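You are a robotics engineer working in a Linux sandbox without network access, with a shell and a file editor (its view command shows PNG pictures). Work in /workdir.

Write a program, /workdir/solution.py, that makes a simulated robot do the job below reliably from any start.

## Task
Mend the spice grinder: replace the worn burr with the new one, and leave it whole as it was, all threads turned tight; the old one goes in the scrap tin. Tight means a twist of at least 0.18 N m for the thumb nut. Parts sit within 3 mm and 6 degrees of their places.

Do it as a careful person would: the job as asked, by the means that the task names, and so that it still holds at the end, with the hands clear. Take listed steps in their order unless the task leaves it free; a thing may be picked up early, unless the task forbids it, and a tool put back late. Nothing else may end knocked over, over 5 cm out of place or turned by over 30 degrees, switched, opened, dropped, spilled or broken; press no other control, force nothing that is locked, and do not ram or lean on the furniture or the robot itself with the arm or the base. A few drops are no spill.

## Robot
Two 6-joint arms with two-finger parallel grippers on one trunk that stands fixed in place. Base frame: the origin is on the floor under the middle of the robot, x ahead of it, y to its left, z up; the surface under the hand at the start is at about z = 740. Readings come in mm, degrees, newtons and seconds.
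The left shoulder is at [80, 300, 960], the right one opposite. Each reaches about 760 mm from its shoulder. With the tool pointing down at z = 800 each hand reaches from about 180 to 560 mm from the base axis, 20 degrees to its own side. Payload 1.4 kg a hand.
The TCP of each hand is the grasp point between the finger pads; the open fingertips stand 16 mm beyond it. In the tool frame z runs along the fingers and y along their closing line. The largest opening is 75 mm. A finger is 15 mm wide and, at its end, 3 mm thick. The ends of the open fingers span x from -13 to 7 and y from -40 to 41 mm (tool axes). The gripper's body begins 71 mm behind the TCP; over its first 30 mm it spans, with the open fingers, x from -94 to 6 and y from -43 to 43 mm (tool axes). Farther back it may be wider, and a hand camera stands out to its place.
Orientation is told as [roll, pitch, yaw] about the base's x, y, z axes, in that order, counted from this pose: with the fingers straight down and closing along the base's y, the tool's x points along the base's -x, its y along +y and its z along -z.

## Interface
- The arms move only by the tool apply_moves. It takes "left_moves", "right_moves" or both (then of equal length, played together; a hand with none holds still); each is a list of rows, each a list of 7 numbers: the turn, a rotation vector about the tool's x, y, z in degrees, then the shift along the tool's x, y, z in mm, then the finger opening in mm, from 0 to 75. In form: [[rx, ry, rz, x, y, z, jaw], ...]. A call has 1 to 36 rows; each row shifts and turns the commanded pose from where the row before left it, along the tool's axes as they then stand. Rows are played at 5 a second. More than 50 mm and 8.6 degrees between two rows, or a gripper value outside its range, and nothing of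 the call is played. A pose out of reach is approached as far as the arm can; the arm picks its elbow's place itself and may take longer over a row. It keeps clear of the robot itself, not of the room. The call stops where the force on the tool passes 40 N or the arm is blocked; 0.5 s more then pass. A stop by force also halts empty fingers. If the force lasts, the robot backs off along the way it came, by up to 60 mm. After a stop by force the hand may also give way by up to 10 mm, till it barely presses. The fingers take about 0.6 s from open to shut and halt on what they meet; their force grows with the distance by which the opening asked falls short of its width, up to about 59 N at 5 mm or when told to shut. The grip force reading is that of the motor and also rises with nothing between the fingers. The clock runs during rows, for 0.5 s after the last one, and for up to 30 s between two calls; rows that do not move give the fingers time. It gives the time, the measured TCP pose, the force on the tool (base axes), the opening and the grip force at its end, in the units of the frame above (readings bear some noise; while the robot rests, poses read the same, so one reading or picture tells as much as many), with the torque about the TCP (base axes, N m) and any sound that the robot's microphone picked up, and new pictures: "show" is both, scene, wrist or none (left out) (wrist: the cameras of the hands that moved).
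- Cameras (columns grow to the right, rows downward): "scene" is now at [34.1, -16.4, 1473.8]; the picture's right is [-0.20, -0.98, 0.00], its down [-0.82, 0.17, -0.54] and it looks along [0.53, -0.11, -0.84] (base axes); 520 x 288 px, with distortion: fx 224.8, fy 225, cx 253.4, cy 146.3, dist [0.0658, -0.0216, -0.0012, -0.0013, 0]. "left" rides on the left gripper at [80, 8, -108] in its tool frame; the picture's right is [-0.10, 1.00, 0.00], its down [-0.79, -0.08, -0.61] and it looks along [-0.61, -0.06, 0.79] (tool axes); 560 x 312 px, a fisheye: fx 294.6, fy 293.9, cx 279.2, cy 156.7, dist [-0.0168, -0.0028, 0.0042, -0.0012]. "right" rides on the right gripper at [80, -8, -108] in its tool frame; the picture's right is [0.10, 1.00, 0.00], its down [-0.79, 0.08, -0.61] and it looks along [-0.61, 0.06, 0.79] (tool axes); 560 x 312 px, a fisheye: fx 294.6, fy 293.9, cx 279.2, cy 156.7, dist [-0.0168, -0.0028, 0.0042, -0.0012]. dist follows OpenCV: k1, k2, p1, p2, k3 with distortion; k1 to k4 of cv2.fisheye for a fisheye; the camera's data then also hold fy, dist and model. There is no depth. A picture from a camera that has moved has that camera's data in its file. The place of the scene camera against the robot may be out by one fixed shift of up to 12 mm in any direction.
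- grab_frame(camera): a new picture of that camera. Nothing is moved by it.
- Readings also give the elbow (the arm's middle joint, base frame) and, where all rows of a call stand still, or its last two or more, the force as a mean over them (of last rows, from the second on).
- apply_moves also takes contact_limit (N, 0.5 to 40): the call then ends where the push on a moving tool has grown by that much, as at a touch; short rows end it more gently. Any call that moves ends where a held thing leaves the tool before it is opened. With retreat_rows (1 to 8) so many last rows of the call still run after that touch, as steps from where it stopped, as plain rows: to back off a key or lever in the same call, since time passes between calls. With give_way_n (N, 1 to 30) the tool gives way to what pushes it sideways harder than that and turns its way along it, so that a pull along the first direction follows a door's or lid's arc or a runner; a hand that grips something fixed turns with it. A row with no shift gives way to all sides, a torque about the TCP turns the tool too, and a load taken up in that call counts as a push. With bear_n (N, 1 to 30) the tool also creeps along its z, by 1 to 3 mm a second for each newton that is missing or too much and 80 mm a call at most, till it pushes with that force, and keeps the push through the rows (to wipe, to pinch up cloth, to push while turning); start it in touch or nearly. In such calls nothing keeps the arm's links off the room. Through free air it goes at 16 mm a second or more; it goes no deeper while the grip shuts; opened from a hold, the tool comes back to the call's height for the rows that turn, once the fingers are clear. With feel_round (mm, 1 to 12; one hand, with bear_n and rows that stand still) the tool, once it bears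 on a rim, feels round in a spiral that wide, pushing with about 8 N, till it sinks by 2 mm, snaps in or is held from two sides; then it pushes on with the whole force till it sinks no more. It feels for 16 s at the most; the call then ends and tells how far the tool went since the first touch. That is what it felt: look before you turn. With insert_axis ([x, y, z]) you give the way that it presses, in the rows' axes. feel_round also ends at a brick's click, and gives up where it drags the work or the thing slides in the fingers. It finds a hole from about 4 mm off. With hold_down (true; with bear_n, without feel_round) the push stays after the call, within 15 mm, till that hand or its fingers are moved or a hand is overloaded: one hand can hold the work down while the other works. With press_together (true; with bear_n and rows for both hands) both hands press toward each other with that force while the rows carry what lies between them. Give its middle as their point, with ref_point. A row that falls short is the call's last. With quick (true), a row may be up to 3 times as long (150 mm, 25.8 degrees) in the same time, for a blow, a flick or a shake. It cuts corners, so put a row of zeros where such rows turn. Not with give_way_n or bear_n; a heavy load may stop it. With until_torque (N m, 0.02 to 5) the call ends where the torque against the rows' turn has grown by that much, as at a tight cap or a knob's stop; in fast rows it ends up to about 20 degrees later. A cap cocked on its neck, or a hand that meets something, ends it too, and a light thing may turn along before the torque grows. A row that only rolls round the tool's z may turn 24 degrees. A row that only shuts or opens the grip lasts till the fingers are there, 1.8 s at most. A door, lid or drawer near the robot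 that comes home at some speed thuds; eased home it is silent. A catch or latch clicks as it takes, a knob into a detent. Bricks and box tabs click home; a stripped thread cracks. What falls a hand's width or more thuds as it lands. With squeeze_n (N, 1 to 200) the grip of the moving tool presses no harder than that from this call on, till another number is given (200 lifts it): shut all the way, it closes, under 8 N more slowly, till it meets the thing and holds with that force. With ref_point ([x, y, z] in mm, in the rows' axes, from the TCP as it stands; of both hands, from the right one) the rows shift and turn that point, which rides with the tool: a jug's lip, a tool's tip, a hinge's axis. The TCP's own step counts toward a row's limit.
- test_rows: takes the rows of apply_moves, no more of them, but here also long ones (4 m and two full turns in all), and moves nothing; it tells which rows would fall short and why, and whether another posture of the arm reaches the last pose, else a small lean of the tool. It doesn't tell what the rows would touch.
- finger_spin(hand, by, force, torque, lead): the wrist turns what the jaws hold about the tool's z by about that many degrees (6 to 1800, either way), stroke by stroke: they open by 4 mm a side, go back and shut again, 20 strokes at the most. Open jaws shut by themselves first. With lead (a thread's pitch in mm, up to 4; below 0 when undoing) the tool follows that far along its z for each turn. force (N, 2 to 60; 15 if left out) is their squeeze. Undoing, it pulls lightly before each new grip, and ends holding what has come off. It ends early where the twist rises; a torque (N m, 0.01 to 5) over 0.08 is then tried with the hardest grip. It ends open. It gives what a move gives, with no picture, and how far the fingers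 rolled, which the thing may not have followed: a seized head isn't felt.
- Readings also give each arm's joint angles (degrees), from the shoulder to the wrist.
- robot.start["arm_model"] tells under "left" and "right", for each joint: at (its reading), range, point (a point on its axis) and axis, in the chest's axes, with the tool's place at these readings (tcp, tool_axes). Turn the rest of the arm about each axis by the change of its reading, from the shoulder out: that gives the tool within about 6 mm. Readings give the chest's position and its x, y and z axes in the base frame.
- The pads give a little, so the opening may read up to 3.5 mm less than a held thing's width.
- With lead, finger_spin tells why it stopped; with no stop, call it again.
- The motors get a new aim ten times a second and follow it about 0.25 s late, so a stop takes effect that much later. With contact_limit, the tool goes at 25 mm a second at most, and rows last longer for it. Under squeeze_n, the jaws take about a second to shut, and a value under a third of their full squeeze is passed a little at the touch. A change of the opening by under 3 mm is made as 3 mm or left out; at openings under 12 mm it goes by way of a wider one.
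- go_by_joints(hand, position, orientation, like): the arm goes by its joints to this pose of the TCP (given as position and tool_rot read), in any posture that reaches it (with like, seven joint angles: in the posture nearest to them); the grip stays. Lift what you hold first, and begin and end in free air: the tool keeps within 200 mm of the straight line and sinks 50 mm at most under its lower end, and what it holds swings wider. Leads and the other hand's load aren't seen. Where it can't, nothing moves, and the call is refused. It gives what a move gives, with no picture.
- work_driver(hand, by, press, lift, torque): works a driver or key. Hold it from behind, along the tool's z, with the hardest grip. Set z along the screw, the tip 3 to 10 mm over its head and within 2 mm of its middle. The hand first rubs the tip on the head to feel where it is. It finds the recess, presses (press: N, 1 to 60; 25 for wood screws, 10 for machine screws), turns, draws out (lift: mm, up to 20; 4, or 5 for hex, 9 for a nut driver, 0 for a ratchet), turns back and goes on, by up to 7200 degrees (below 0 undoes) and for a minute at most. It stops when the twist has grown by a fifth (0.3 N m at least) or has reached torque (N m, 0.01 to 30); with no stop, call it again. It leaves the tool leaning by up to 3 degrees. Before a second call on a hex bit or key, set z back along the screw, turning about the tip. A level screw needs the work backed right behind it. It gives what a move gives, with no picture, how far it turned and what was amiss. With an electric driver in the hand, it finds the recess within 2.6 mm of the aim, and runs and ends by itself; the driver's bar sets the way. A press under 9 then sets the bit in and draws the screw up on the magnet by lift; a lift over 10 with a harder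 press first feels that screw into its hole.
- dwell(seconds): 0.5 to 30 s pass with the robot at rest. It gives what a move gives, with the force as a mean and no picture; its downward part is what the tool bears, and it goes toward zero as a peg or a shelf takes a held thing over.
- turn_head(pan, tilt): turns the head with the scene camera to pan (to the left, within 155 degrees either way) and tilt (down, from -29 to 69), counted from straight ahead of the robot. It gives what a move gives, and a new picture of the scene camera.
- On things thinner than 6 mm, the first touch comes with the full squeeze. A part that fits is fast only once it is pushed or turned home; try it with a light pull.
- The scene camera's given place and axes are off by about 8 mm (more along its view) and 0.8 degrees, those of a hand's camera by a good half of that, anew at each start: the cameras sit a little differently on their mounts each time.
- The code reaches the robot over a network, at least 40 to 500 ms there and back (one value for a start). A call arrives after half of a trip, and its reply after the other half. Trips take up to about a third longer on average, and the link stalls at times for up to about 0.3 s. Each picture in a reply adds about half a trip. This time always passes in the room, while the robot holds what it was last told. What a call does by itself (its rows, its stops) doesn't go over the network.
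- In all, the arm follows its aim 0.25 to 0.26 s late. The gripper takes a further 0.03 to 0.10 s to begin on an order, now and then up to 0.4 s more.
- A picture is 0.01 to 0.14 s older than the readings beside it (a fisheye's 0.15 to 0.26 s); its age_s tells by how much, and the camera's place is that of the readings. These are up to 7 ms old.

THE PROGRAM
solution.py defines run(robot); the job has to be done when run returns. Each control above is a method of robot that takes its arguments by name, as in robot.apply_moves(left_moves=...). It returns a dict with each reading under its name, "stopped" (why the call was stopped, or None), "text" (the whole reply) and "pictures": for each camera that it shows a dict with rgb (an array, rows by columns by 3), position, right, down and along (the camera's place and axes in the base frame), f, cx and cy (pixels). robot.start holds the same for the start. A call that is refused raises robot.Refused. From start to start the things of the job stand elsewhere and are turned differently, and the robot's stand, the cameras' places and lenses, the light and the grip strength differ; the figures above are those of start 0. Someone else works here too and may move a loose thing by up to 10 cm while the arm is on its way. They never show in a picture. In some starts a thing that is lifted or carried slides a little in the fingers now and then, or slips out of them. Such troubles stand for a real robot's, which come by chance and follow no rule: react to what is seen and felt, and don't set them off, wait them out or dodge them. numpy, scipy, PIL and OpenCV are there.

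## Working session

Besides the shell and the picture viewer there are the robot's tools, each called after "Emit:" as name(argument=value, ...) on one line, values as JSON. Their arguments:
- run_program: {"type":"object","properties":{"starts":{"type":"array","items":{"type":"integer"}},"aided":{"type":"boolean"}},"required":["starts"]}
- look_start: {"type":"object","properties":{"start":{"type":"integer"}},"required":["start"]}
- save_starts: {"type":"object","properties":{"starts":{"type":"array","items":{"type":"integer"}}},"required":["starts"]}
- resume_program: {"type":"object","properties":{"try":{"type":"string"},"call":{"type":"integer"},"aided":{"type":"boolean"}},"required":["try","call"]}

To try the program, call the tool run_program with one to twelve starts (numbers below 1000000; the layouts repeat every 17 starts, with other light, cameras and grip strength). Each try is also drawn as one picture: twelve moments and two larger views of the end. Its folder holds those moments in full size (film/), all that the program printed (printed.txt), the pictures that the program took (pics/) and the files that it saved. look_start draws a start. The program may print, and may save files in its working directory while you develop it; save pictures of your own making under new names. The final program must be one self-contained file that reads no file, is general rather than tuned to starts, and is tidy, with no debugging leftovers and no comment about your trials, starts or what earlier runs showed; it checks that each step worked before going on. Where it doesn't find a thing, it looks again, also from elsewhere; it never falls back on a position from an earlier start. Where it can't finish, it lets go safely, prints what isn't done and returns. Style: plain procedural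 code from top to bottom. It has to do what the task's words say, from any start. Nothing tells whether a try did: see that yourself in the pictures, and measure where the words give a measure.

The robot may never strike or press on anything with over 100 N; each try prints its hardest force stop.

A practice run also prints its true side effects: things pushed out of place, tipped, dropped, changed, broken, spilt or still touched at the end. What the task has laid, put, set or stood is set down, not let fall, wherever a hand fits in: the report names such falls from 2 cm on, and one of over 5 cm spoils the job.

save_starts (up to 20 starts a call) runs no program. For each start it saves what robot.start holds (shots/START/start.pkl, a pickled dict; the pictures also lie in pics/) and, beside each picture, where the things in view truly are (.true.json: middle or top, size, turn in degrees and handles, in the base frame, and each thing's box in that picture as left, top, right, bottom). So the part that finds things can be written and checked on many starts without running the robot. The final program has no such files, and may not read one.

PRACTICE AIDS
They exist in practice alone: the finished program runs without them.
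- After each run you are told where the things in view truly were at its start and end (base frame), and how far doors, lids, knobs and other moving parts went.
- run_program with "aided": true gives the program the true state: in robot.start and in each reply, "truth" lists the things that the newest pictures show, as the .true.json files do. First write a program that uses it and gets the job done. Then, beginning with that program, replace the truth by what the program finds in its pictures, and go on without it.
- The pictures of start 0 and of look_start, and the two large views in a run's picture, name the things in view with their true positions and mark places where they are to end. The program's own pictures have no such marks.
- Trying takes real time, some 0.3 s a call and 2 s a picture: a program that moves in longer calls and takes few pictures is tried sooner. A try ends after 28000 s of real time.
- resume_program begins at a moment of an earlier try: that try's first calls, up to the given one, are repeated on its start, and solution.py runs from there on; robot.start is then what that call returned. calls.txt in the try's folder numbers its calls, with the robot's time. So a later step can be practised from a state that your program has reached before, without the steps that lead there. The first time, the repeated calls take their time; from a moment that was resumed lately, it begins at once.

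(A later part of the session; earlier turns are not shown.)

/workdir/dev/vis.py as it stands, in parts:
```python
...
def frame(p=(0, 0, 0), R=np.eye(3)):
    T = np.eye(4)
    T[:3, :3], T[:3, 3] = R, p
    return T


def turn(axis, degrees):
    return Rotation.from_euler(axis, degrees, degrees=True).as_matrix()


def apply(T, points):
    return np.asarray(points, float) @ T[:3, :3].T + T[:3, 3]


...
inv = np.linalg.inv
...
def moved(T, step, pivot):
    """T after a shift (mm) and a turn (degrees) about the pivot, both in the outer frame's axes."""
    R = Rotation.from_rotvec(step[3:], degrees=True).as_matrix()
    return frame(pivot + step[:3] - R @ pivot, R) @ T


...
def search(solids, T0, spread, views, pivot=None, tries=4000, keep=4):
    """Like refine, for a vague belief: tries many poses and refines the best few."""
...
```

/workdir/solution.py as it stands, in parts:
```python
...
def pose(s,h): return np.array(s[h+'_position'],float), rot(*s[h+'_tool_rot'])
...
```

View /tmp/m.png

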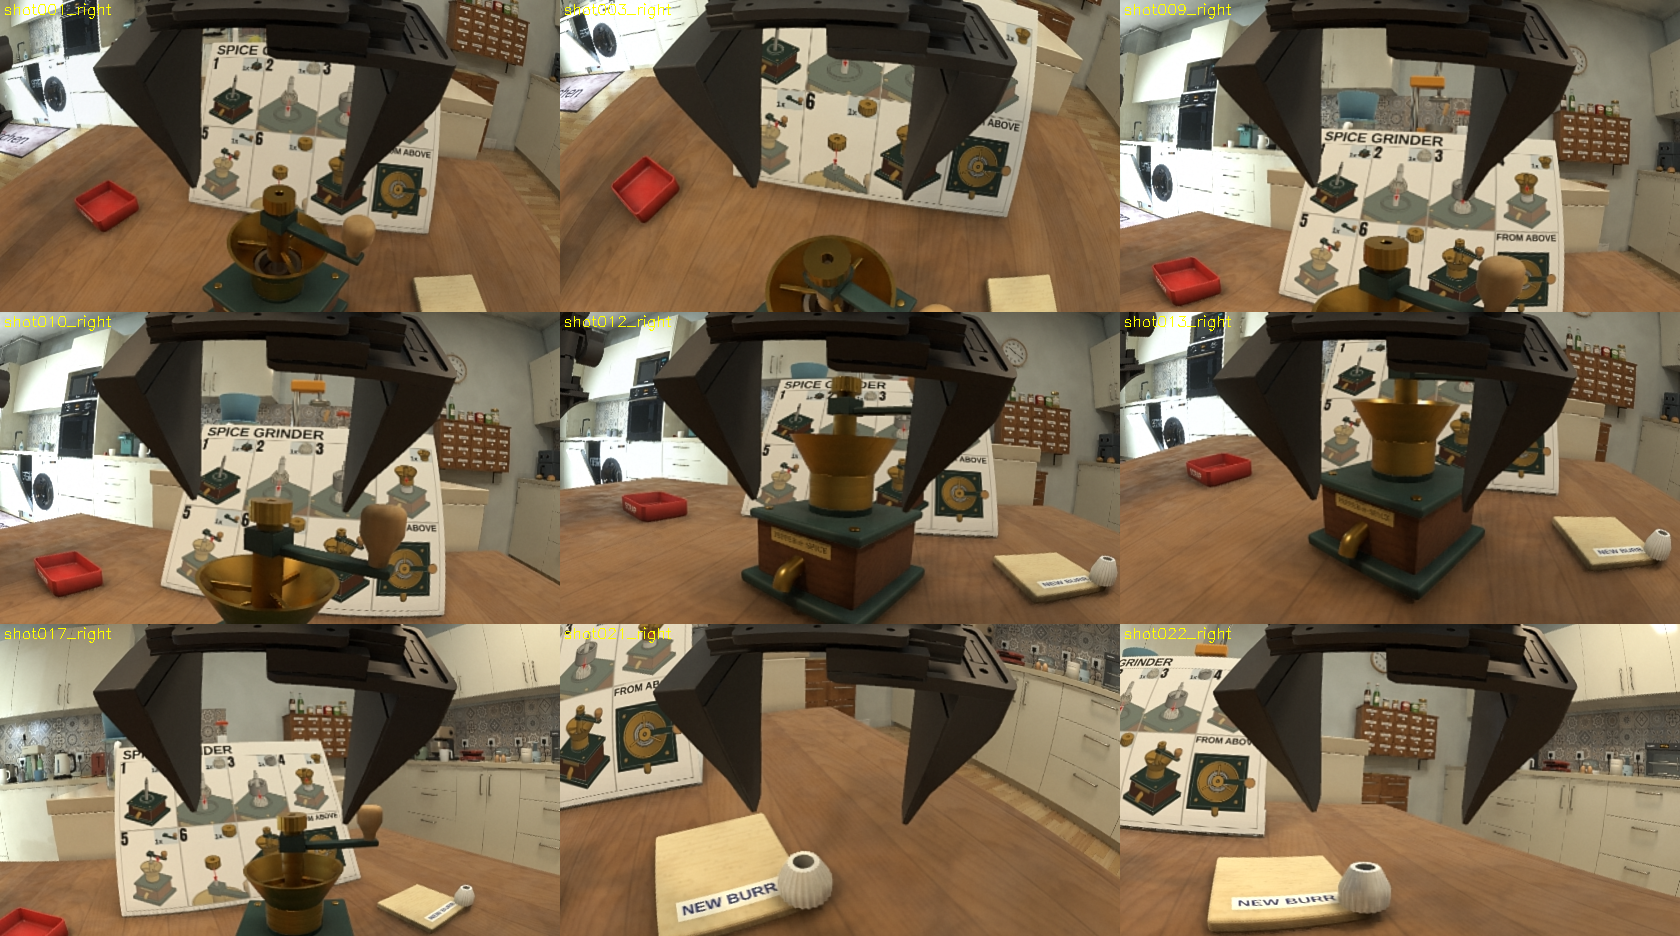

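```bash
cd /workdir && python3 - <<'E'
import pickle,numpy as np
s=pickle.load(open('runs/004_start0/shot003.pkl','rb'))
print({k:v for k,v in s['pic'].items() if k!='rgb'})
print(s['state']['text'])
E
cat > dev/arm.py <<'E'
from vis import *

DOWN = np.diag([-1.0, 1.0, -1.0])
JOINT_RANGE = np.array([[-148, 173], [-88, 118], [22, 175], [-88, 88], [2, 178], [-118, 118]], float)
WRIST = np.array([-44.0, 0.0, -166.3])
UPPER_ARM, FOREARM = np.array([0.0, 0.0, 264.0]), np.array([245.0, 0.0, 60.0])
FRICTION_LAG = np.array([0.45, 1.25, 1.0, 0.8, 0.6, 0.7])


class Trouble(Exception):
    """A step could not be done."""


def shoulder(hand):
    side = 1 if hand == "right" else -1
    return side, np.array([60.0, -300.0 * side, 960.0])


def forward(hand, q):
    """The tool's pose at these joint angles."""
    side, base = shoulder(hand)
    tilt = turn("y", q[1] + q[2] + q[3] - 180)
    wrist = tilt @ turn("x", -side * (q[4] - 90)) @ turn("z", -side * q[5])
    p = [20, 0, 0] + turn("y", q[1]) @ UPPER_ARM + turn("y", q[1] + q[2] - 90) @ FOREARM
    p += tilt @ [0, 0, -74] + wrist @ WRIST
    swing = turn("z", side * q[0])
    return frame(base + swing @ p, swing @ wrist @ DOWN)


def backward(hand, T):
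    """The joint angles for a pose of the tool, or None if it is out of reach."""
    side, base = shoulder(hand)
    wrist = apply(T, WRIST) - base
    swing = np.degrees(np.arctan2(wrist[1], wrist[0]))
    tilt, lean, roll = Rotation.from_matrix(turn("z", -swing) @ T[:3, :3] @ DOWN).as_euler("YXZ", degrees=True)
    x, _, z = turn("z", -swing) @ wrist + turn("y", tilt) @ [0, 0, 74] - [20, 0, 0]
    upper, fore = np.linalg.norm(UPPER_ARM), np.linalg.norm(FOREARM)
    cosine = (x * x + z * z - upper ** 2 - fore ** 2) / (2 * upper * fore)
    if abs(cosine) > 1:
        return None
    bend = np.arccos(cosine)
    lift = np.degrees(np.arctan2(x, z) - np.arctan2(fore * np.sin(bend), upper + fore * cosine))
    elbow = np.degrees(bend + np.arctan2(FOREARM[2], FOREARM[0]))
    return np.array([side * swing, lift, elbow, tilt + 180 - lift - elbow, 90 - side * lean, -side * roll])


def read_pose(reply, hand):
    R = Rotation.from_euler("xyz", reply[hand + "_tool_rot"], degrees=True).as_matrix()
    return frame(reply[hand + "_position"], R @ DOWN)


def new_arm(robot, hand):
    """What is known about one arm: its aim, readings, friction lag and the errors of its readings."""
    aim = read_pose(robot.start, hand)
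    return SimpleNamespace(robot=robot, hand=hand, aim=aim, q=backward(hand, aim), jaw=75.0,
                           width=robot.start[hand + "_grip_width"], reply=robot.start,
                           lag=np.array([-FRICTION_LAG, FRICTION_LAG]), offset=np.zeros(6), shift=np.zeros(3))


def tool_pose(arm, q=None):
    """Where the tool truly is at these readings."""
    return frame(arm.shift) @ forward(arm.hand, (arm.q if q is None else q) + arm.offset)


def readings_for(arm, T):
    q = backward(arm.hand, frame(-arm.shift) @ T)
    return None if q is None else q - arm.offset


def leeway(arm, T):
    """How many degrees the joints stay clear of their limits in this pose."""
    q = readings_for(arm, T)
    return -99.0 if q is None else min((q - JOINT_RANGE[:, 0]).min(), (JOINT_RANGE[:, 1] - q).min())


def gap(A, B):
    """The shift and the turn, in the outer frame's axes, that lead from B to A."""
    return np.concatenate([A[:3, 3] - B[:3, 3], Rotation.from_matrix(A[:3, :3] @ B[:3, :3].T).as_rotvec(degrees=True)])


def line(A, B, step, turn_step=6.0):
    """Poses along the straight way from A to B, without A."""
    way = gap(B, A)
    count = int(max(np.linalg.norm(way[:3]) / step, np.linalg.norm(way[3:]) / turn_step)) + 1
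    return [moved(A, way * k / count, A[:3, 3]) for k in range(1, count + 1)]


def play(arm, aims, rest=0, **options):
    """Sends the tool's aim through these poses, one a row, and takes the readings."""
    rows = []
    for aim in aims:
        for T in line(arm.aim, aim, 48, 8.4):
            step = gap(inv(arm.aim) @ T, np.eye(4))
            rows.append([*map(float, step[3:]), *map(float, step[:3]), float(arm.jaw)])
            arm.aim = T
    rows += [[0, 0, 0, 0, 0, 0, float(arm.jaw)]] * rest
    for first in range(0, len(rows), 36):
        arm.reply = arm.robot.apply_moves(**{arm.hand + "_moves": rows[first:first + 36]}, **options)
        arm.q = backward(arm.hand, read_pose(arm.reply, arm.hand))
        arm.width = arm.reply[arm.hand + "_grip_width"]
        if arm.reply["stopped"]:
            arm.aim = read_pose(arm.reply, arm.hand)
            return False
    return True


def follow(arm, poses, rest=2, learn=True, **options):
    """Leads the tool through true poses. Each joint is aimed ahead by the lag that its friction causes."""
    here = arm.q.copy()
    lead = backward(arm.hand, arm.aim) - here
    run, aims = np.zeros(6), []
    for T in poses:
        q = readings_for(arm, T)
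        if q is None or leeway(arm, T) < 1.5:
            raise Trouble("a place is out of the arm's reach")
        step = np.where(np.abs(q - here) > 0.04, q - here, 0)
        lead = np.where(step > 0, arm.lag[1], np.where(step < 0, arm.lag[0], lead))
        run = np.where(step * run < 0, step, run + step)
        here += step
        aims.append(forward(arm.hand, here + lead))
    before = arm.q
    if not play(arm, aims, rest, **options):
        return False
    if learn:
        lag = backward(arm.hand, arm.aim) - arm.q
        for joint in np.flatnonzero((np.abs(run) > 0.1) & (np.abs(arm.q - before) > 0.1)):
            way = int(run[joint] > 0)
            arm.lag[way, joint] += 0.6 * np.clip(lag[joint] - arm.lag[way, joint], -0.6, 0.6)
    return True
E
sed -i '1,3c import numpy as np\nimport cv2\nfrom types import SimpleNamespace\nfrom scipy.spatial import ConvexHull\nfrom scipy.spatial.transform import Rotation' dev/vis.py
cat > dev/dbg.py <<'E'
import pickle,numpy as np,cv2
np.set_printoptions(precision=2,suppress=True,linewidth=220)
LOG=None
def log(*a):
    global LOG
    if LOG is None: LOG=open('log.txt','w')
    print(*a,file=LOG,flush=True)
def truth(s,name):
    for x in s.get('truth') or []:
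        if x['name']==name and 'centre' in x: return x
E
cat > dev/x1.py <<'E'
from arm import *
from dbg import *
def tp(p,pitch,yaw): return frame(p,turn('z',yaw)@turn('y',-pitch)@DOWN)
def run(robot):
    arm=new_arm(robot,'right');rng=np.random.default_rng(1)
    def go(T,step=30,**kw):
        a=arm.q.copy()
        follow(arm,line(tool_pose(arm),T,step),**kw)
        log('%.1f'%arm.reply['t'],'err',gap(tool_pose(arm),T),'dq',arm.q-readings_for(arm,T),'moved',arm.q-a,'lag',backward('right',arm.aim)-arm.q,arm.reply['stopped'])
    go(tp([260,-320,1000],20,0))
    for base,pit in(([420,-300,1000],25),([300,-400,850],45)):
        T0=tp(base,pit,0);go(T0);go(T0);go(T0)
        for size in(20,20,20,8,8,8,3,3,3,1,1):
            log('size',size);T=moved(T0,np.r_[rng.normal(size=3)*size,rng.normal(size=3)*size/5],T0[:3,3]);go(T,5);go(T,5)
    log(arm.lag)
    go(tp([300,-400,790],30,0))
    A=arm.aim.copy()
    follow(arm,line(tool_pose(arm),tp([300,-400,720],30,0),4),contact_limit=8)
    log(arm.reply['text'])
    log('after stop',gap(arm.aim,A))
    for i in range(2): play(arm,[],3);log(gap(forward('right',arm.q),arm.aim))
    go(tp([300,-400,800],30,0));go(tp([300,-400,850],30,0));go(tp([320,-380,800],30,0));go(tp([300,-400,850],30,0))
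E
cat > dev/use.sh <<'E'
#!/bin/bash
printf 'import sys\nsys.path.insert(0,"/workdir/dev")\nfrom %s import run\n' $1 > /workdir/solution.py
E
chmod +x dev/use.sh; dev/use.sh x1
```

```text
{'position': array([ 366.4, -275.1, 1073.7]), 'right': array([-0.2191,  0.9757,  0.0046]), 'down': array([0.7468, 0.1647, 0.6444]), 'along': array([ 0.6279,  0.1446, -0.7648]), 'f': 294.6, 'cx': 279.2, 'cy': 156.7, 'fy': 293.9, 'dist': array([-0.0168, -0.0028,  0.0042, -0.0012]), 'model': 'fisheye', 'age_s': 0.221}
t: 9.5
left_position: [397.1, 297.0, 883.2]
left_tool_rot: [-0.6, -0.2, -1.0]
left_contact_force: [0.0, 0.5, 0.0]
left_mean force: [0.07, -0.1, -0.07]
left_ft_torque: [0.0, 0.02, -0.02]
left_grip_width: 75.0
left_finger_force: 0.1
left_joint angles: [0.3, 26.7, 0.0, 93.7, 59.4, 89.4, -0.7]
left_elbow: [199.1, 298.9, 1196.0]
right_position: [448.6, -256.0, 968.5]
right_tool_rot: [0.5, -2.3, 7.1]
right_contact_force: [0.3, 0.2, 2.0]
right_mean force: [-1.19, -0.79, 0.58]
right_ft_torque: [0.03, -0.03, 0.05]
right_grip_width: 75.0
right_finger_force: 0.0
right_joint angles: [6.3, 36.2, 0.0, 59.0, 82.5, 89.5, -0.8]
right_elbow: [234.9, -281.0, 1172.9]
right joints allow a turn about the tool's z of: [120.0, -120.0]
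chest position: [0.1, 0.1, 960.0]
chest axes: [[1.0, 0.0, 0.0], [0.0, 1.0, 0.0], [0.0, 0.0, 1.0]]
head pan, tilt: [-11.6, 57.4]
```

Emit:
run_program(starts=[0], aided=true)

```text
start 0: the program ran to its end; ended at 106 s after 59 calls; force stops 0; side effects: none; picture: runs/006_start0/film.png
truly, at the start (base frame, mm): spice grinder base middle [418.0, -255.0, 828.0], turned -116.0 degrees; new burr middle [411.0, -535.0, 762.0], turned -35.0 degrees; grinding ring middle [424.0, -258.0, 827.0], turned -116.0 degrees; brass hopper middle [424.0, -258.0, 855.0], turned -116.0 degrees; grinder crank middle [408.0, -289.0, 910.0], turned -116.0 degrees; thumb nut middle [424.0, -258.0, 914.0], turned -116.0 degrees; worn burr middle [424.0, -258.0, 824.0], turned -116.0 degrees; scrap tin top [545.0, 88.0, 744.0], turned -108.0 degrees; spares board middle [454.0, -485.0, 745.0], turned -86.0 degrees; scrap tin middle [545.0, 88.0, 754.0], turned -108.0 degrees; spice grinder leaflet middle [708.0, -267.0, 873.0], turned -91.0 degrees
truly, at the end (base frame, mm): spice grinder base middle [418.0, -255.0, 828.0], turned -116.0 degrees; new burr middle [411.0, -535.0, 762.0], turned -35.0 degrees; grinding ring middle [424.0, -258.0, 827.0], turned -116.0 degrees; brass hopper middle [424.0, -258.0, 855.0], turned -116.0 degrees; grinder crank middle [408.0, -289.0, 910.0], turned -116.0 degrees; thumb nut middle [424.0, -258.0, 914.0], turned -116.0 degrees; worn burr middle [424.0, -258.0, 824.0], turned -116.0 degrees; scrap tin top [545.0, 88.0, 744.0], turned -108.0 degrees; scrap tin middle [545.0, 88.0, 754.0], turned -108.0 degrees; spares board middle [454.0, -485.0, 745.0], turned -86.0 degrees
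```

```bash
cd /workdir && cut -c1-215 runs/006_start0/log.txt | grep -v '^left_\|^chest'
```

```text
2.0 err [-1.7   0.7   3.6  -0.37 -1.4   0.06] dq [ 0.37 -1.63  0.31 -0.13  0.32  0.21] moved [ -5.47 -34.51   0.79  11.19  -2.11  -4.96] lag [-0.82  0.38 -1.31  0.93 -0.92 -0.91] None
4.2 err [-0.1  0.7 -3.9  0.   0.5  0. ] dq [ 0.12  0.4   0.33 -0.22  0.05  0.11] moved [  5.94  32.07 -23.96 -11.28   1.85   5.72] lag [ 0.33  0.85 -1.52 -0.58  0.55  0.59] None
5.4 err [-0.3 -2.7  0.8  0.   0.  -0.1] dq [-0.46 -0.05 -0.12  0.18 -0.15 -0.33] moved [-0.58 -0.45 -0.45  0.4  -0.2  -0.44] lag [-0.21 -0.84 -1.26  0.7  -0.64 -0.5 ] None
6.6 err [-2.   -0.7  -3.9  -0.09  0.7   0.06] dq [-0.08  0.16  0.54 -0.    0.03 -0.16] moved [ 0.38  0.22  0.66 -0.18  0.18  0.16] lag [ 0.46  0.85  0.46 -0.66  0.54  0.8 ] None
size 20
8.7 err [ 0.79  1.37 -0.01  0.02 -0.   -0.05] dq [ 0.2   0.21 -0.26  0.07  0.07  0.24] moved [ 5.41  5.43 -9.18  6.98  5.99  1.5 ] lag [ 0.22  0.8  -1.05  0.7   0.49  0.49] None
9.9 err [ 0.59 -0.03 -0.51  0.21  0.01 -0.08] dq [-0.11  0.12 -0.04 -0.08 -0.21  0.04] moved [-0.32 -0.09  0.22 -0.15 -0.28 -0.2 ] lag [-0.28 -0.98  0.72 -0.58 -0.58 -0.67] None
size 20
11.7 err [0.34 0.68 0.31 0.09 0.21 0.1 ] dq [ 0.06  0.27 -0.41  0.34 -0.1   0.  ] moved [-3.69 -7.34  8.62 -4.89 -7.3  -1.48] lag [-0.39 -1.13  1.11 -1.01 -0.69 -0.66] None
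13.1 err [ 0.04 -0.92  0.31 -0.1   0.2   0.02] dq [-0.12  0.2  -0.33  0.34  0.03 -0.16] moved [-0.18 -0.07  0.08  0.    0.12 -0.16] lag [-0.24 -1.22  1.28 -1.21  0.49 -0.49] None
size 20
15.2 err [-0.37  0.06 -0.26  0.06  0.09  0.01] dq [-0.02  0.    0.04  0.06 -0.07 -0.  ] moved [-2.93 -1.2   5.29 -4.12 -1.05  0.98] lag [-0.34 -1.02  0.91 -0.92 -0.67  0.59] None
16.4 err [-0.57 -0.54 -0.76 -0.03 -0.01 -0.14] dq [-0.07 -0.13  0.31 -0.19  0.06  0.04] moved [-0.05 -0.13  0.28 -0.24  0.12  0.05] lag [-0.29 -0.89  0.64 -0.71  0.46  0.54] None
size 8
18.0 err [ 0.76  0.36 -0.77  0.05 -0.08  0.03] dq [ 0.04  0.09  0.1  -0.26 -0.04  0.03] moved [ 1.61  3.87 -6.83  4.79  1.97 -2.38] lag [ 0.27  0.8  -1.25  0.98  0.55 -0.68] None
19.2 err [-0.14  0.16  0.93 -0.05 -0.08 -0.01] dq [ 0.05 -0.09 -0.09  0.11  0.07  0.04] moved [ 0.02 -0.18 -0.19  0.36  0.11  0.01] lag [ 0.25 -0.93 -1.12  0.78  0.45 -0.7 ] None
size 8
21.3 err [ 0.29  0.01 -1.   -0.05  0.15  0.32] dq [ 0.01  0.19 -0.   -0.03 -0.07 -0.31] moved [-2.24 -4.63  6.07 -2.94 -0.35 -1.29] lag [-0.36 -1.21  0.93 -0.87 -0.62 -0.37] None
22.5 err [-0.11 -0.99 -0.6  -0.14 -0.05 -0.03] dq [-0.1  -0.07  0.22 -0.2   0.09 -0.13] moved [-0.11 -0.26  0.22 -0.17  0.17  0.18] lag [-0.24 -1.07  0.7  -0.7   0.44  0.72] None
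size 8
25.1 err [ 0.26  0.9  -0.28 -0.08  0.05 -0.31] dq [ 0.21  0.07 -0.03 -0.03  0.28  0.45] moved [ -0.35   9.36 -10.23   1.82  -3.93   0.94] lag [-0.57  0.77 -1.19  0.84 -0.93  0.22] None
26.4 err [ 0.06  0.4   0.72  0.19 -0.15 -0.29] dq [-0.01 -0.13  0.04 -0.07 -0.07  0.34] moved [-0.22 -0.2   0.07 -0.05 -0.36 -0.11] lag [-0.47 -0.96 -1.25  0.89 -0.75 -0.83] None
size 3
28.2 err [-0.16  0.14 -0.8   0.02 -0.16  0.35] dq [-0.02 -0.19  0.43 -0.4  -0.19 -0.33] moved [ 2.25 -5.91  6.64 -2.69  4.31  1.43] lag [ 0.3  -0.9   0.5  -0.48  0.72  0.73] None
29.4 err [-0.06  0.14 -0.3  -0.16 -0.06  0.27] dq [ 0.08 -0.08  0.17 -0.16  0.06 -0.24] moved [ 0.1   0.12 -0.26  0.25  0.25  0.09] lag [ 0.2   0.87 -1.37  0.99  0.59  0.83] None
size 3
30.6 err [-0.78  0.23 -1.51 -0.24 -0.02  0.12] dq [ 0.15 -0.21  0.58 -0.39  0.23 -0.07] moved [ 0.44  0.83 -0.66  0.62  0.29  0.4 ] lag [ 0.14  1.05 -1.88  1.32  0.38  0.67] None
31.8 err [-0.08 -0.47  0.29  0.22  0.38 -0.27] dq [-0.17  0.33 -0.53  0.57 -0.15  0.18] moved [-0.32  0.54 -1.11  0.96 -0.38  0.26] lag [-0.31  0.63 -1.12  0.59 -0.62  0.45] None
size 3
33.2 err [-0.08 -0.97 -0.26  0.04  0.06 -0.11] dq [-0.18  0.03  0.01  0.02 -0.06 -0.05] moved [ 1.22  0.54 -0.79  0.35  1.1   0.66] lag [ 0.38  0.73 -1.34  0.8   0.67  0.68] None
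34.5 err [ 0.62 -0.37  0.84  0.04 -0.04 -0.01] dq [-0.08  0.11 -0.31  0.15 -0.06 -0.05] moved [ 0.09  0.08 -0.31  0.14 -0.   -0.01] lag [ 0.39  0.65 -1.02  0.66  0.71  0.72] None
size 1
35.7 err [-0.18  0.47 -0.51  0.    0.05  0.26] dq [ 0.06 -0.    0.1  -0.05 -0.09 -0.19] moved [-0.78 -0.95  1.52 -1.18 -0.95 -0.98] lag [-0.43 -0.98  0.56 -0.59 -0.59 -0.5 ] None
36.9 err [-0.08 -1.13 -0.21 -0.09  0.05 -0.18] dq [-0.13  0.03  0.01  0.02  0.1   0.  ] moved [-0.19  0.03 -0.1   0.07  0.19  0.19] lag [-0.27 -1.01 -1.34  0.79  0.55  0.66] None
size 1
38.1 err [-0.15  0.13 -0.12  0.13 -0.14 -0.25] dq [-0.02 -0.16  0.24 -0.22 -0.02  0.26] moved [ 0.46 -0.13  0.52 -0.3   0.24  0.51] lag [ 0.33 -0.88  0.36 -0.39  0.67  0.4 ] None
39.3 err [ 0.15 -0.37  0.58 -0.14 -0.14  0.12] dq [-0.   -0.09  0.   -0.05  0.07 -0.18] moved [ 0.02  0.07 -0.24  0.16  0.1  -0.44] lag [ 0.31  0.84 -1.34  0.86  0.58 -0.4 ] None
41.7 err [-4.2   1.4  -3.2   0.85  2.58 -1.54] dq [ 0.8   0.54 -0.96  2.49  2.    1.5 ] moved [-32.44 -23.53  64.05 -53.31 -21.08 -23.2 ] lag [-1.21  0.2   1.42 -3.1  -2.63 -1.97] None
42.9 err [ 2.8  -1.1   4.1  -0.56 -0.3  -0.17] dq [ 0.5  -0.51 -0.58  0.4   0.67  0.34] moved [-0.3  -1.05  0.38 -2.09 -1.33 -1.17] lag [-1.27 -0.47  1.4  -1.37 -1.66 -1.17] None
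43.7 err [ 1.2  -0.5   2.4  -0.28 -0.3  -0.28] dq [ 0.25 -0.52 -0.12  0.09  0.4   0.39] moved [-0.26 -0.01  0.46 -0.31 -0.27  0.05] lag [-1.32  0.94  1.29 -1.3  -1.75 -1.42] None
size 20
44.8 err [ -0.31 -12.49  33.28  -1.73  -4.59   1.12] dq [-4.36 -9.4  -1.23  7.06 -3.97 -4.04] moved [ 1.85  0.87 -0.15 -0.77  1.6   0.89] lag [ 4.68  9.81  2.43 -8.32  4.63  4.55] None
47.4 err [ -4.21 -11.39  31.88  -1.53  -4.29   0.82] dq [ -4.6  -10.11  -0.62   7.51  -3.96  -3.98] moved [-0.24 -0.71  0.6   0.46  0.01  0.06] lag [ 5.28 10.89  2.23 -9.14  4.98  4.85] None
size 20
49.5 err [ -9.88 -11.84  28.83  -0.61  -4.18   0.49] dq [-7.85 -8.37 -2.13  8.96 -7.14 -5.22] moved [ -9.09 -17.36   1.89  11.97  -7.69   1.43] lag [ 6.64  7.7   4.1  -8.12  5.56  6.09] None
51.9 err [-7.88 -7.24 25.73 -0.75 -3.96  0.77] dq [-5.88 -8.37 -1.36  7.72 -5.77 -4.05] moved [ 1.97 -0.    0.77 -1.24  1.38  1.18] lag [ 6.92  9.51  3.68 -9.71  6.79  5.27] None
size 20
54.3 err [-10.    -3.48  21.39  -1.82  -3.01   2.1 ] dq [-4.68 -7.76 -0.59  7.15 -5.31 -4.81] moved [-3.63  3.84 -0.12 -7.12 -3.82 -5.01] lag [ 6.09  8.9   3.28 -9.49  6.7   3.78] None
56.3 err [-9.9  -2.98 21.89 -0.65 -3.18  0.88] dq [-4.72 -7.9  -0.57  7.03 -5.15 -3.05] moved [-0.04 -0.14  0.03 -0.11  0.17  1.77] lag [ 6.49  9.39  3.61 -9.74  6.89  4.63] None
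size 8
59.4 err [  6.13 -12.04  37.92  -1.98  -5.69   0.3 ] dq [-3.3  -7.69 -2.37  4.93 -3.42 -1.9 ] moved [ 8.21  8.96 -5.7  -0.41  5.99 -1.35] lag [ 5.06  9.55  1.03 -7.99  5.53  3.84] None
62.2 err [-8.97 -3.84 21.52 -0.92 -2.83  0.15] dq [-3.18 -8.21  0.25  5.92 -2.73 -2.21] moved [ 0.13 -0.52  2.62  0.99  0.7  -0.31] lag [ 5.3  10.43  2.79 -9.34  5.19  4.51] None
size 8
64.0 err [  7.59 -11.25  37.46  -2.18  -5.5    0.09] dq [-2.54 -7.23 -2.44  4.24 -2.44 -1.37] moved [ 2.13 -0.39 -3.35 -0.36  4.71  4.96] lag [ 5.02  9.81  1.46 -8.03  5.27  4.04] None
66.7 err [-6.61 -3.55 20.46 -0.9  -2.93 -0.29] dq [-2.45 -7.51  0.33  4.55 -1.96 -1.2 ] moved [ 0.09 -0.27  2.77  0.3   0.49  0.17] lag [ 5.29 10.44  2.56 -8.69  5.14  4.22] None
size 8
69.1 err [ -5.19 -11.46  26.1   -0.99  -4.08   0.13] dq [-5.34 -7.33 -0.99  6.06 -4.85 -3.42] moved [ -8.47   1.93   1.82  -2.68 -11.42  -9.3 ] lag [  4.49  10.63   3.69 -10.57   3.63   2.75] None
71.3 err [-6.99 -5.16 22.1  -1.01 -2.57 -0.88] dq [-2.89 -8.16 -0.21  6.21 -1.84 -1.18] moved [ 2.45 -0.83  0.79  0.15  3.01  2.24] lag [  5.73  11.81   3.26 -11.08   5.38   4.57] None
size 3
73.0 err [  9.08 -12.61  34.74  -2.21  -5.06  -1.16] dq [-1.98 -6.04 -2.65  3.23 -1.26  0.07] moved [ 2.85 -2.59 -4.14  2.42  3.72  4.4 ] lag [ 5.19 10.05  2.03 -8.45  5.16  3.67] None
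75.6 err [-5.12 -7.41 18.54 -3.08 -2.13  1.05] dq [-2.25 -6.18 -0.45  4.56 -1.18 -3.66] moved [-0.27 -0.14  2.2   1.34  0.08 -3.73] lag [  5.81  10.56   3.63 -10.15   5.44   3.37] None
size 3
77.8 err [ 6.94 -8.57 28.07 -1.92 -3.73 -0.56] dq [-1.13 -5.44 -2.03  3.36 -0.7  -0.15] moved [ 1.16  4.47 -2.48 -3.24 -0.16  2.14] lag [ 5.06 10.18  1.77 -9.3   4.97  3.85] None
80.3 err [-5.06 -1.27 15.67 -0.63 -1.79 -1.09] dq [-1.11 -6.04  0.26  3.82 -0.35  0.3 ] moved [ 0.02 -0.61  2.29  0.47  0.35  0.45] lag [  5.39  11.14   3.19 -10.13   4.97   3.49] None
size 3
82.1 err [ 3.   11.26 19.94 -0.97 -3.75  5.96] dq [ 0.03 -5.79 -0.34  4.25 -4.85 -4.05] moved [ 0.05 -1.19  0.56  0.6  -5.47 -4.85] lag [  5.34  11.25   3.63 -10.91   3.99   3.73] None
84.1 err [-1.7   1.96 14.44 -1.54 -1.72  1.22] dq [-0.02 -5.3  -0.    3.53 -0.57 -1.26] moved [-0.05  0.49  0.33 -0.72  4.28  2.79] lag [  5.39  11.12   3.48 -10.56   5.4    4.87] None
size 1
86.0 err [ 5.08 -8.88 20.97 -1.98 -2.92 -0.84] dq [-1.04 -4.22 -1.33  2.09 -0.1  -0.19] moved [-0.34  1.95 -2.41 -0.58  1.87  1.61] lag [ 5.32 10.4   1.43 -9.48  5.27  4.16] None
88.0 err [-1.82 -2.58 13.97 -1.52 -2.21 -0.93] dq [-0.56 -5.18  0.61  1.78  0.29  0.26] moved [ 0.48 -0.96  1.94 -0.31  0.39  0.45] lag [ 5.2  11.72  2.87 -9.53  4.95  3.82] None
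size 1
89.6 err [ 5.25  6.21 16.24 -1.25 -3.81  4.91] dq [-0.34 -4.05 -0.1   1.79 -4.25 -3.59] moved [ 0.08 -0.58  0.19  0.31 -4.92 -4.14] lag [ 5.32 10.94  3.23 -9.9   3.74  3.64] None
91.5 err [-1.05 -1.39 11.64 -1.54 -1.76  0.17] dq [-0.37 -4.21  0.28  1.88 -0.12 -0.67] moved [-0.03 -0.16  0.38  0.09  4.14  2.92] lag [  5.35  11.47   2.92 -10.34   5.35   4.59] None
[[-0.5  -0.32  0.46 -8.47 -0.15  0.41]
 [ 4.98  7.62  3.03  0.48  5.3   4.29]]
92.7 err [-0.5  -3.1  32.2  -2.56 -5.82 -0.79] dq [ -0.96 -11.54   2.91   2.27  -0.46   0.07] moved [ 5.39 14.34 -4.02 -1.8   9.24  1.69] lag [  5.94  19.16  -2.45 -10.74   5.77   4.22] None
t: 94.9
right_position: [297.8, -406.8, 843.7]
right_tool_rot: [-6.9, -41.3, 2.3]
right_contact_force: [1.0, 1.4, 2.8]
right_ft_torque: [0.03, 0.06, -0.08]
right_grip_width: 75.0
right_finger_force: 0.1
right_joint angles: [-29.1, -17.5, 0.0, 160.1, -2.5, 76.2, -23.7]
right_elbow: [7.9, -271.0, 1212.0]
right hand out of reach, approached as far as the arm can: row 4 (row 4: the arm would meet the robot's body; short by 4.0 mm and 0.0 degrees)
right joints allow a turn about the tool's z of: [0.0, -90.0]
head pan, tilt: [-11.6, 57.4]
after stop [ -5.87   0.34 -68.82  -2.21  -0.06   3.61]
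[ -4.87 -14.68 146.61  -0.59 -12.92  -3.58]
[ -5.07 -14.68 146.51  -0.6  -12.92  -3.68]
99.4 err [-44.2    8.7   98.7   -0.94  -2.3   -0.57] dq [ -4.28 -30.27  -5.27  33.86  -2.01  -3.23] moved [ -2.28 -12.33 -12.47  35.76  -1.41  -3.45] lag [  9.98  38.61   5.01 -33.38   7.95   3.64] None
101.2 err [-17.2   -6.7  119.6   -3.38 -10.96  -3.52] dq [ -5.23 -22.97 -10.28  22.07  -3.02  -0.07] moved [ -0.95  -3.09 -11.03   4.62  -1.01   3.16] lag [ 11.29  31.67  10.38 -31.26   9.32   4.31] None
103.6 err [-29.8    4.9  106.9   -2.83  -8.76  -3.26] dq [ -1.25 -33.63  -1.55  25.64   0.68   1.99] moved [ 10.73   1.77  12.88 -14.24   6.86   8.14] lag [  7.67  42.69   4.57 -35.19   5.98   2.29] None
105.7 err [-23.8  -20.5  113.7    0.27 -12.43  -5.03] dq [-13.12 -21.25  -9.69  21.73 -10.28  -3.23] moved [-18.61  -0.05 -12.29  13.89 -14.12 -11.31] lag [ 12.62  30.66  10.15 -31.63  10.13   4.  ] None
```

```bash
cd /workdir && cat > dev/x2.py <<'E'
from arm import *
from dbg import *
def tp(p,pitch,yaw): return frame(p,turn('z',yaw)@turn('y',-pitch)@DOWN)
def rows(A,poses):
    out=[]
    for T in poses:
        s=gap(inv(A)@T,np.eye(4));out.append([*map(float,s[3:]),*map(float,s[:3]),75.]);A=T
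    return out
import re
def run(robot):
    arm=new_arm(robot,'right')
    follow(arm,line(tool_pose(arm),tp([300,-320,1000],20,0),30))
    first=True
    for az in(-50,-25,0,25,50,75):
      for pit,z in((45,760),(45,825),(45,930),(25,760)):
        for rel in(0,-30,30):
            P=[tp([60+r*np.cos(np.radians(az)),-300+r*np.sin(np.radians(az)),z],pit,az+rel) for r in range(420,140,-10)]
            r=robot.test_rows(right_moves=rows(arm.aim,P))
            if first: log(r);first=False
            m=re.search(r'row (\d+)',r['text'])
            if m:
                k=int(m.group(1))-1;log(az,pit,z,rel,'r',420-10*k,backward('right',P[k]),r['text'][:0]+re.sub(r'\s+',' ',r['text'])[:150])
            else: log(az,pit,z,rel,'ok')
E
dev/use.sh x2
```

```text
(no output)
```

Emit:
run_program(starts=[0])

```text
start 0: the program ran to its end; ended at 10 s after 73 calls; force stops 0; side effects: none; picture: runs/007_start0/film.png
truly, at the start (base frame, mm): spice grinder base middle [418.0, -255.0, 828.0], turned -116.0 degrees; new burr middle [411.0, -535.0, 762.0], turned -35.0 degrees; grinding ring middle [424.0, -258.0, 827.0], turned -116.0 degrees; brass hopper middle [424.0, -258.0, 855.0], turned -116.0 degrees; grinder crank middle [408.0, -289.0, 910.0], turned -116.0 degrees; thumb nut middle [424.0, -258.0, 914.0], turned -116.0 degrees; worn burr middle [424.0, -258.0, 824.0], turned -116.0 degrees; scrap tin top [545.0, 88.0, 744.0], turned -108.0 degrees; spares board middle [454.0, -485.0, 745.0], turned -86.0 degrees; scrap tin middle [545.0, 88.0, 754.0], turned -108.0 degrees; spice grinder leaflet middle [708.0, -267.0, 873.0], turned -91.0 degrees
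truly, at the end (base frame, mm): spice grinder base middle [418.0, -255.0, 828.0], turned -116.0 degrees; new burr middle [411.0, -535.0, 762.0], turned -35.0 degrees; grinding ring middle [424.0, -258.0, 827.0], turned -116.0 degrees; brass hopper middle [424.0, -258.0, 855.0], turned -116.0 degrees; grinder crank middle [408.0, -289.0, 910.0], turned -116.0 degrees; thumb nut middle [424.0, -258.0, 914.0], turned -116.0 degrees; worn burr middle [424.0, -258.0, 824.0], turned -116.0 degrees; scrap tin top [545.0, 88.0, 744.0], turned -108.0 degrees; scrap tin middle [545.0, 88.0, 754.0], turned -108.0 degrees; spares board middle [454.0, -485.0, 745.0], turned -86.0 degrees
```

```bash
cd /workdir && head -1 runs/007_start0/log.txt | cut -c1-1200; tail -n +2 runs/007_start0/log.txt | sed -E 's/\] .*row [0-9]+: ([^;]*);.*/] \1/' | cut -c1-130
```

```text
{'stopped': None, 'text': "right hand would fall short: row 11, 12, 13, 14, 15, 16, 17, 18, 19, 20, 21, 22, 23, 24, 25, 26, 27, 28 (row 11: the arm would meet the robot's body; short by 5.0 mm and 0.0 degrees; no clear posture reaches the last pose from here)", 'right hand would fall short': "row 11, 12, 13, 14, 15, 16, 17, 18, 19, 20, 21, 22, 23, 24, 25, 26, 27, 28 (row 11: the arm would meet the robot's body; short by 5.0 mm and 0.0 degrees; no clear posture reaches the last pose from here)", 'pictures': {}}
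-50 45 760 0 r 320 [-50.    21.76 157.46 -44.22  90.    -0.  ] the arm would meet the robot's body
-50 45 760 -30 r 230 [-34.42  12.27 171.79 -39.06 120.33  35.81] the arm would meet the robot's body
-50 45 760 30 r 240 [-64.68  13.35 169.71 -38.48  60.19 -34.96] the arm would meet the robot's body
-50 45 825 0 r 320 [-50.     1.05 154.4  -20.45  90.    -0.  ] the arm would meet the robot's body
-50 45 825 -30 r 230 [-34.42 -17.93 166.21  -3.27 120.33  35.81] the arm would meet the robot's body
-50 45 825 30 r 240 [-64.68 -14.87 164.53  -5.08  60.19 -34.96] the arm would meet the robot's body
-50 45 930 0 r 220 [-50.   -46.28 152.64  28.64  90.     0.  ] the arm would meet the robot's body
-50 45 930 -30 r 170 [-25.55 -50.76 150.96  49.63 125.12  44.7 ] the arm would meet the robot's body
-50 45 930 30 ok
-50 25 760 0 r 300 [-50.    18.65 143.05  -6.7   90.    -0.  ] the arm would meet the robot's body
-50 25 760 -30 r 230 [-45.73   8.54 157.22  -6.83 103.77  31.7 ] the arm would meet the robot's body
-50 25 760 30 r 230 [-54.27   8.54 157.22  -6.83  76.23 -31.7 ] the arm would meet the robot's body
-25 45 760 0 r 270 [-25.    17.77 169.02 -51.79  90.     0.  ] the arm would meet the robot's body
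-25 45 760 -30 r 220 [ -8.41  11.17 173.84 -39.51 120.91  36.78] the arm would meet the robot's body
-25 45 760 30 r 280 [-36.9   17.61 161.08 -35.35  61.82 -32.4 ] the arm would meet the robot's body
-25 45 825 0 r 280 [-25.    -8.42 162.86 -19.44  90.    -0.  ] the arm would meet the robot's body
-25 45 825 -30 r 230 [ -9.42 -17.93 166.21  -3.27 120.33  35.81] the arm would meet the robot's body
-25 45 825 30 r 280 [-36.9   -4.41 157.1   -9.34  61.82 -32.4 ] the arm would meet the robot's body
-25 45 930 0 r 220 [-25.   -46.28 152.64  28.64  90.    -0.  ] the arm would meet the robot's body
-25 45 930 -30 r 170 [ -0.55 -50.76 150.96  49.63 125.12  44.7 ] the arm would meet the robot's body
-25 45 930 30 ok
-25 25 760 0 r 260 [-25.    12.54 152.55 -10.09  90.     0.  ] the arm would meet the robot's body
-25 25 760 -30 r 220 [-20.51   6.8  159.46  -7.29 103.85  31.91] the arm would meet the robot's body
-25 25 760 30 r 270 [-28.57  14.99 148.    -4.22  76.49 -31.03] the arm would meet the robot's body
0 45 760 0 r 250 [  0.    16.74 173.58 -55.31  90.    -0.  ] the arm would meet the robot's body
0 45 760 -30 r 240 [ 14.68  13.35 169.71 -38.48 119.81  34.96] the arm would meet the robot's body
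0 45 760 30 r 230 [-15.58  12.27 171.79 -39.06  59.67 -35.81] the arm would meet the robot's body
0 45 825 0 r 260 [  0.   -14.22 166.81 -17.59  90.    -0.  ] the arm would meet the robot's body
0 45 825 -30 r 240 [ 14.68 -14.87 164.53  -5.08 119.81  34.96] the arm would meet the robot's body
0 45 825 30 r 230 [-15.58 -17.93 166.21  -3.27  59.67 -35.81] the arm would meet the robot's body
0 45 930 0 r 220 [  0.   -46.28 152.64  28.64  90.    -0.  ] the arm would meet the robot's body
0 45 930 -30 r 170 [ 24.45 -50.76 150.96  49.63 125.12  44.7 ] the arm would meet the robot's body
0 45 930 30 ok
0 25 760 0 r 240 [  0.     9.3  157.17 -11.46  90.    -0.  ] the arm would meet the robot's body
0 25 760 -30 r 230 [  4.27   8.54 157.22  -6.83 103.77  31.7 ] the arm would meet the robot's body
0 25 760 30 r 220 [ -4.49   6.8  159.46  -7.29  76.15 -31.91] the arm would meet the robot's body
25 45 760 0 r 270 [ 25.    17.77 169.02 -51.79  90.    -0.  ] the arm would meet the robot's body
25 45 760 -30 r 280 [ 36.9   17.61 161.08 -35.35 118.18  32.4 ] the arm would meet the robot's body
25 45 760 30 r 210 [  7.25  10.03 175.85 -39.79  58.44 -37.9 ] the arm would meet the robot's body
25 45 825 0 r 270 [ 25.   -11.2  164.86 -18.66  90.    -0.  ] the arm would meet the robot's body
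25 45 825 -30 r 280 [ 36.9   -4.41 157.1   -9.34 118.18  32.4 ] the arm would meet the robot's body
25 45 825 30 r 210 [  7.25 -24.75 169.26   1.58  58.44 -37.9 ] the arm would meet the robot's body
25 45 930 0 r 220 [ 25.   -46.28 152.64  28.64  90.     0.  ] the arm would meet the robot's body
25 45 930 -30 r 170 [ 49.45 -50.76 150.96  49.63 125.12  44.7 ] the arm would meet the robot's body
25 45 930 30 ok
25 25 760 0 r 250 [ 25.    10.94 154.87 -10.81  90.    -0.  ] the arm would meet the robot's body
25 25 760 -30 r 270 [ 28.57  14.99 148.    -4.22 103.51  31.03] the arm would meet the robot's body
25 25 760 30 r 200 [ 20.     3.09 163.88  -7.88  75.97 -32.4 ] the arm would meet the robot's body
50 45 760 0 r 320 [ 50.    21.76 157.46 -44.22  90.    -0.  ] the arm would meet the robot's body
50 45 760 -30 r 380 [ 58.07  28.82 137.79 -24.82 115.85  28.98] right hand would fall short: row 5, 6, 7, 8, 9, 10, 11, 12, 13, 14
50 45 760 30 r 260 [ 36.85  15.48 165.45 -37.04  61.08 -33.54] the arm would meet the robot's body
50 45 825 0 r 310 [ 50.    -1.12 156.57 -20.45  90.    -0.  ] the arm would meet the robot's body
50 45 825 -30 r 390 [ 57.81  16.83 132.76  -7.9  115.69  28.76] right hand would fall short: row 4, 5, 6, 7, 8, 9, 10, 11, 12, 13,
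50 45 825 30 r 260 [ 36.85  -9.33 160.94  -7.73  61.08 -33.54] the arm would meet the robot's body
50 45 930 0 r 220 [ 50.   -46.28 152.64  28.64  90.    -0.  ] the arm would meet the robot's body
50 45 930 -30 r 160 [ 76.93 -53.05 151.13  53.3  126.34  47.36] the arm would meet the robot's body
50 45 930 30 ok
50 25 760 0 r 300 [ 50.    18.65 143.05  -6.7   90.    -0.  ] the arm would meet the robot's body
50 25 760 -30 r 370 [ 52.53  29.93 122.91   5.69 103.14  30.03] right hand would fall short: row 6, 7, 8, 9, 10, 11, 12, 13, 14, 1
50 25 760 30 r 260 [ 46.28  13.43 150.34  -4.97  76.43 -31.17] the arm would meet the robot's body
75 45 760 0 r 420 [ 75.    32.37 133.02 -30.39  90.    -0.  ] right hand would fall short: row 1, 2, 3, 4, 5, 6, 7, 8, 9, 10, 11, 
75 45 760 -30 r 420 [ 82.14  33.72 127.65 -19.93 115.27  28.17] right hand would fall short: row 1, 2, 3, 4, 5, 6, 7, 8, 9, 10, 11
75 45 760 30 r 420 [ 67.86  33.72 127.65 -19.93  64.73 -28.17] right hand would fall short: row 1, 2, 3, 4, 5, 6, 7, 8, 9, 10, 11,
75 45 825 0 r 420 [ 75.    19.38 130.89 -15.27  90.    -0.  ] right hand would fall short: row 1, 2, 3, 4, 5, 6, 7, 8, 9, 10, 11, 
75 45 825 -30 r 420 [ 82.14  21.9  125.28  -5.74 115.27  28.17] right hand would fall short: row 1, 2, 3, 4, 5, 6, 7, 8, 9, 10, 11
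75 45 825 30 r 420 [ 67.86  21.9  125.28  -5.74  64.73 -28.17] right hand would fall short: row 1, 2, 3, 4, 5, 6, 7, 8, 9, 10, 11,
75 45 930 0 r 220 [ 75.   -46.28 152.64  28.64  90.    -0.  ] the arm would meet the robot's body
75 45 930 -30 r 170 [ 99.45 -50.76 150.96  49.63 125.12  44.7 ] the arm would meet the robot's body
75 45 930 30 ok
75 25 760 0 r 420 [ 75.    36.57 111.33   7.1   90.    -0.  ] right hand would fall short: row 1, 2, 3, 4, 5, 6, 7, 8, 9, 10, 11, 
75 25 760 -30 r 420 [ 77.21  37.65 108.75  12.07 103.02  29.73] right hand would fall short: row 1, 2, 3, 4, 5, 6, 7, 8, 9, 10, 11
75 25 760 30 r 420 [ 72.79  37.65 108.75  12.07  76.98 -29.73] right hand would fall short: row 1, 2, 3, 4, 5, 6, 7, 8, 9, 10, 11,
```

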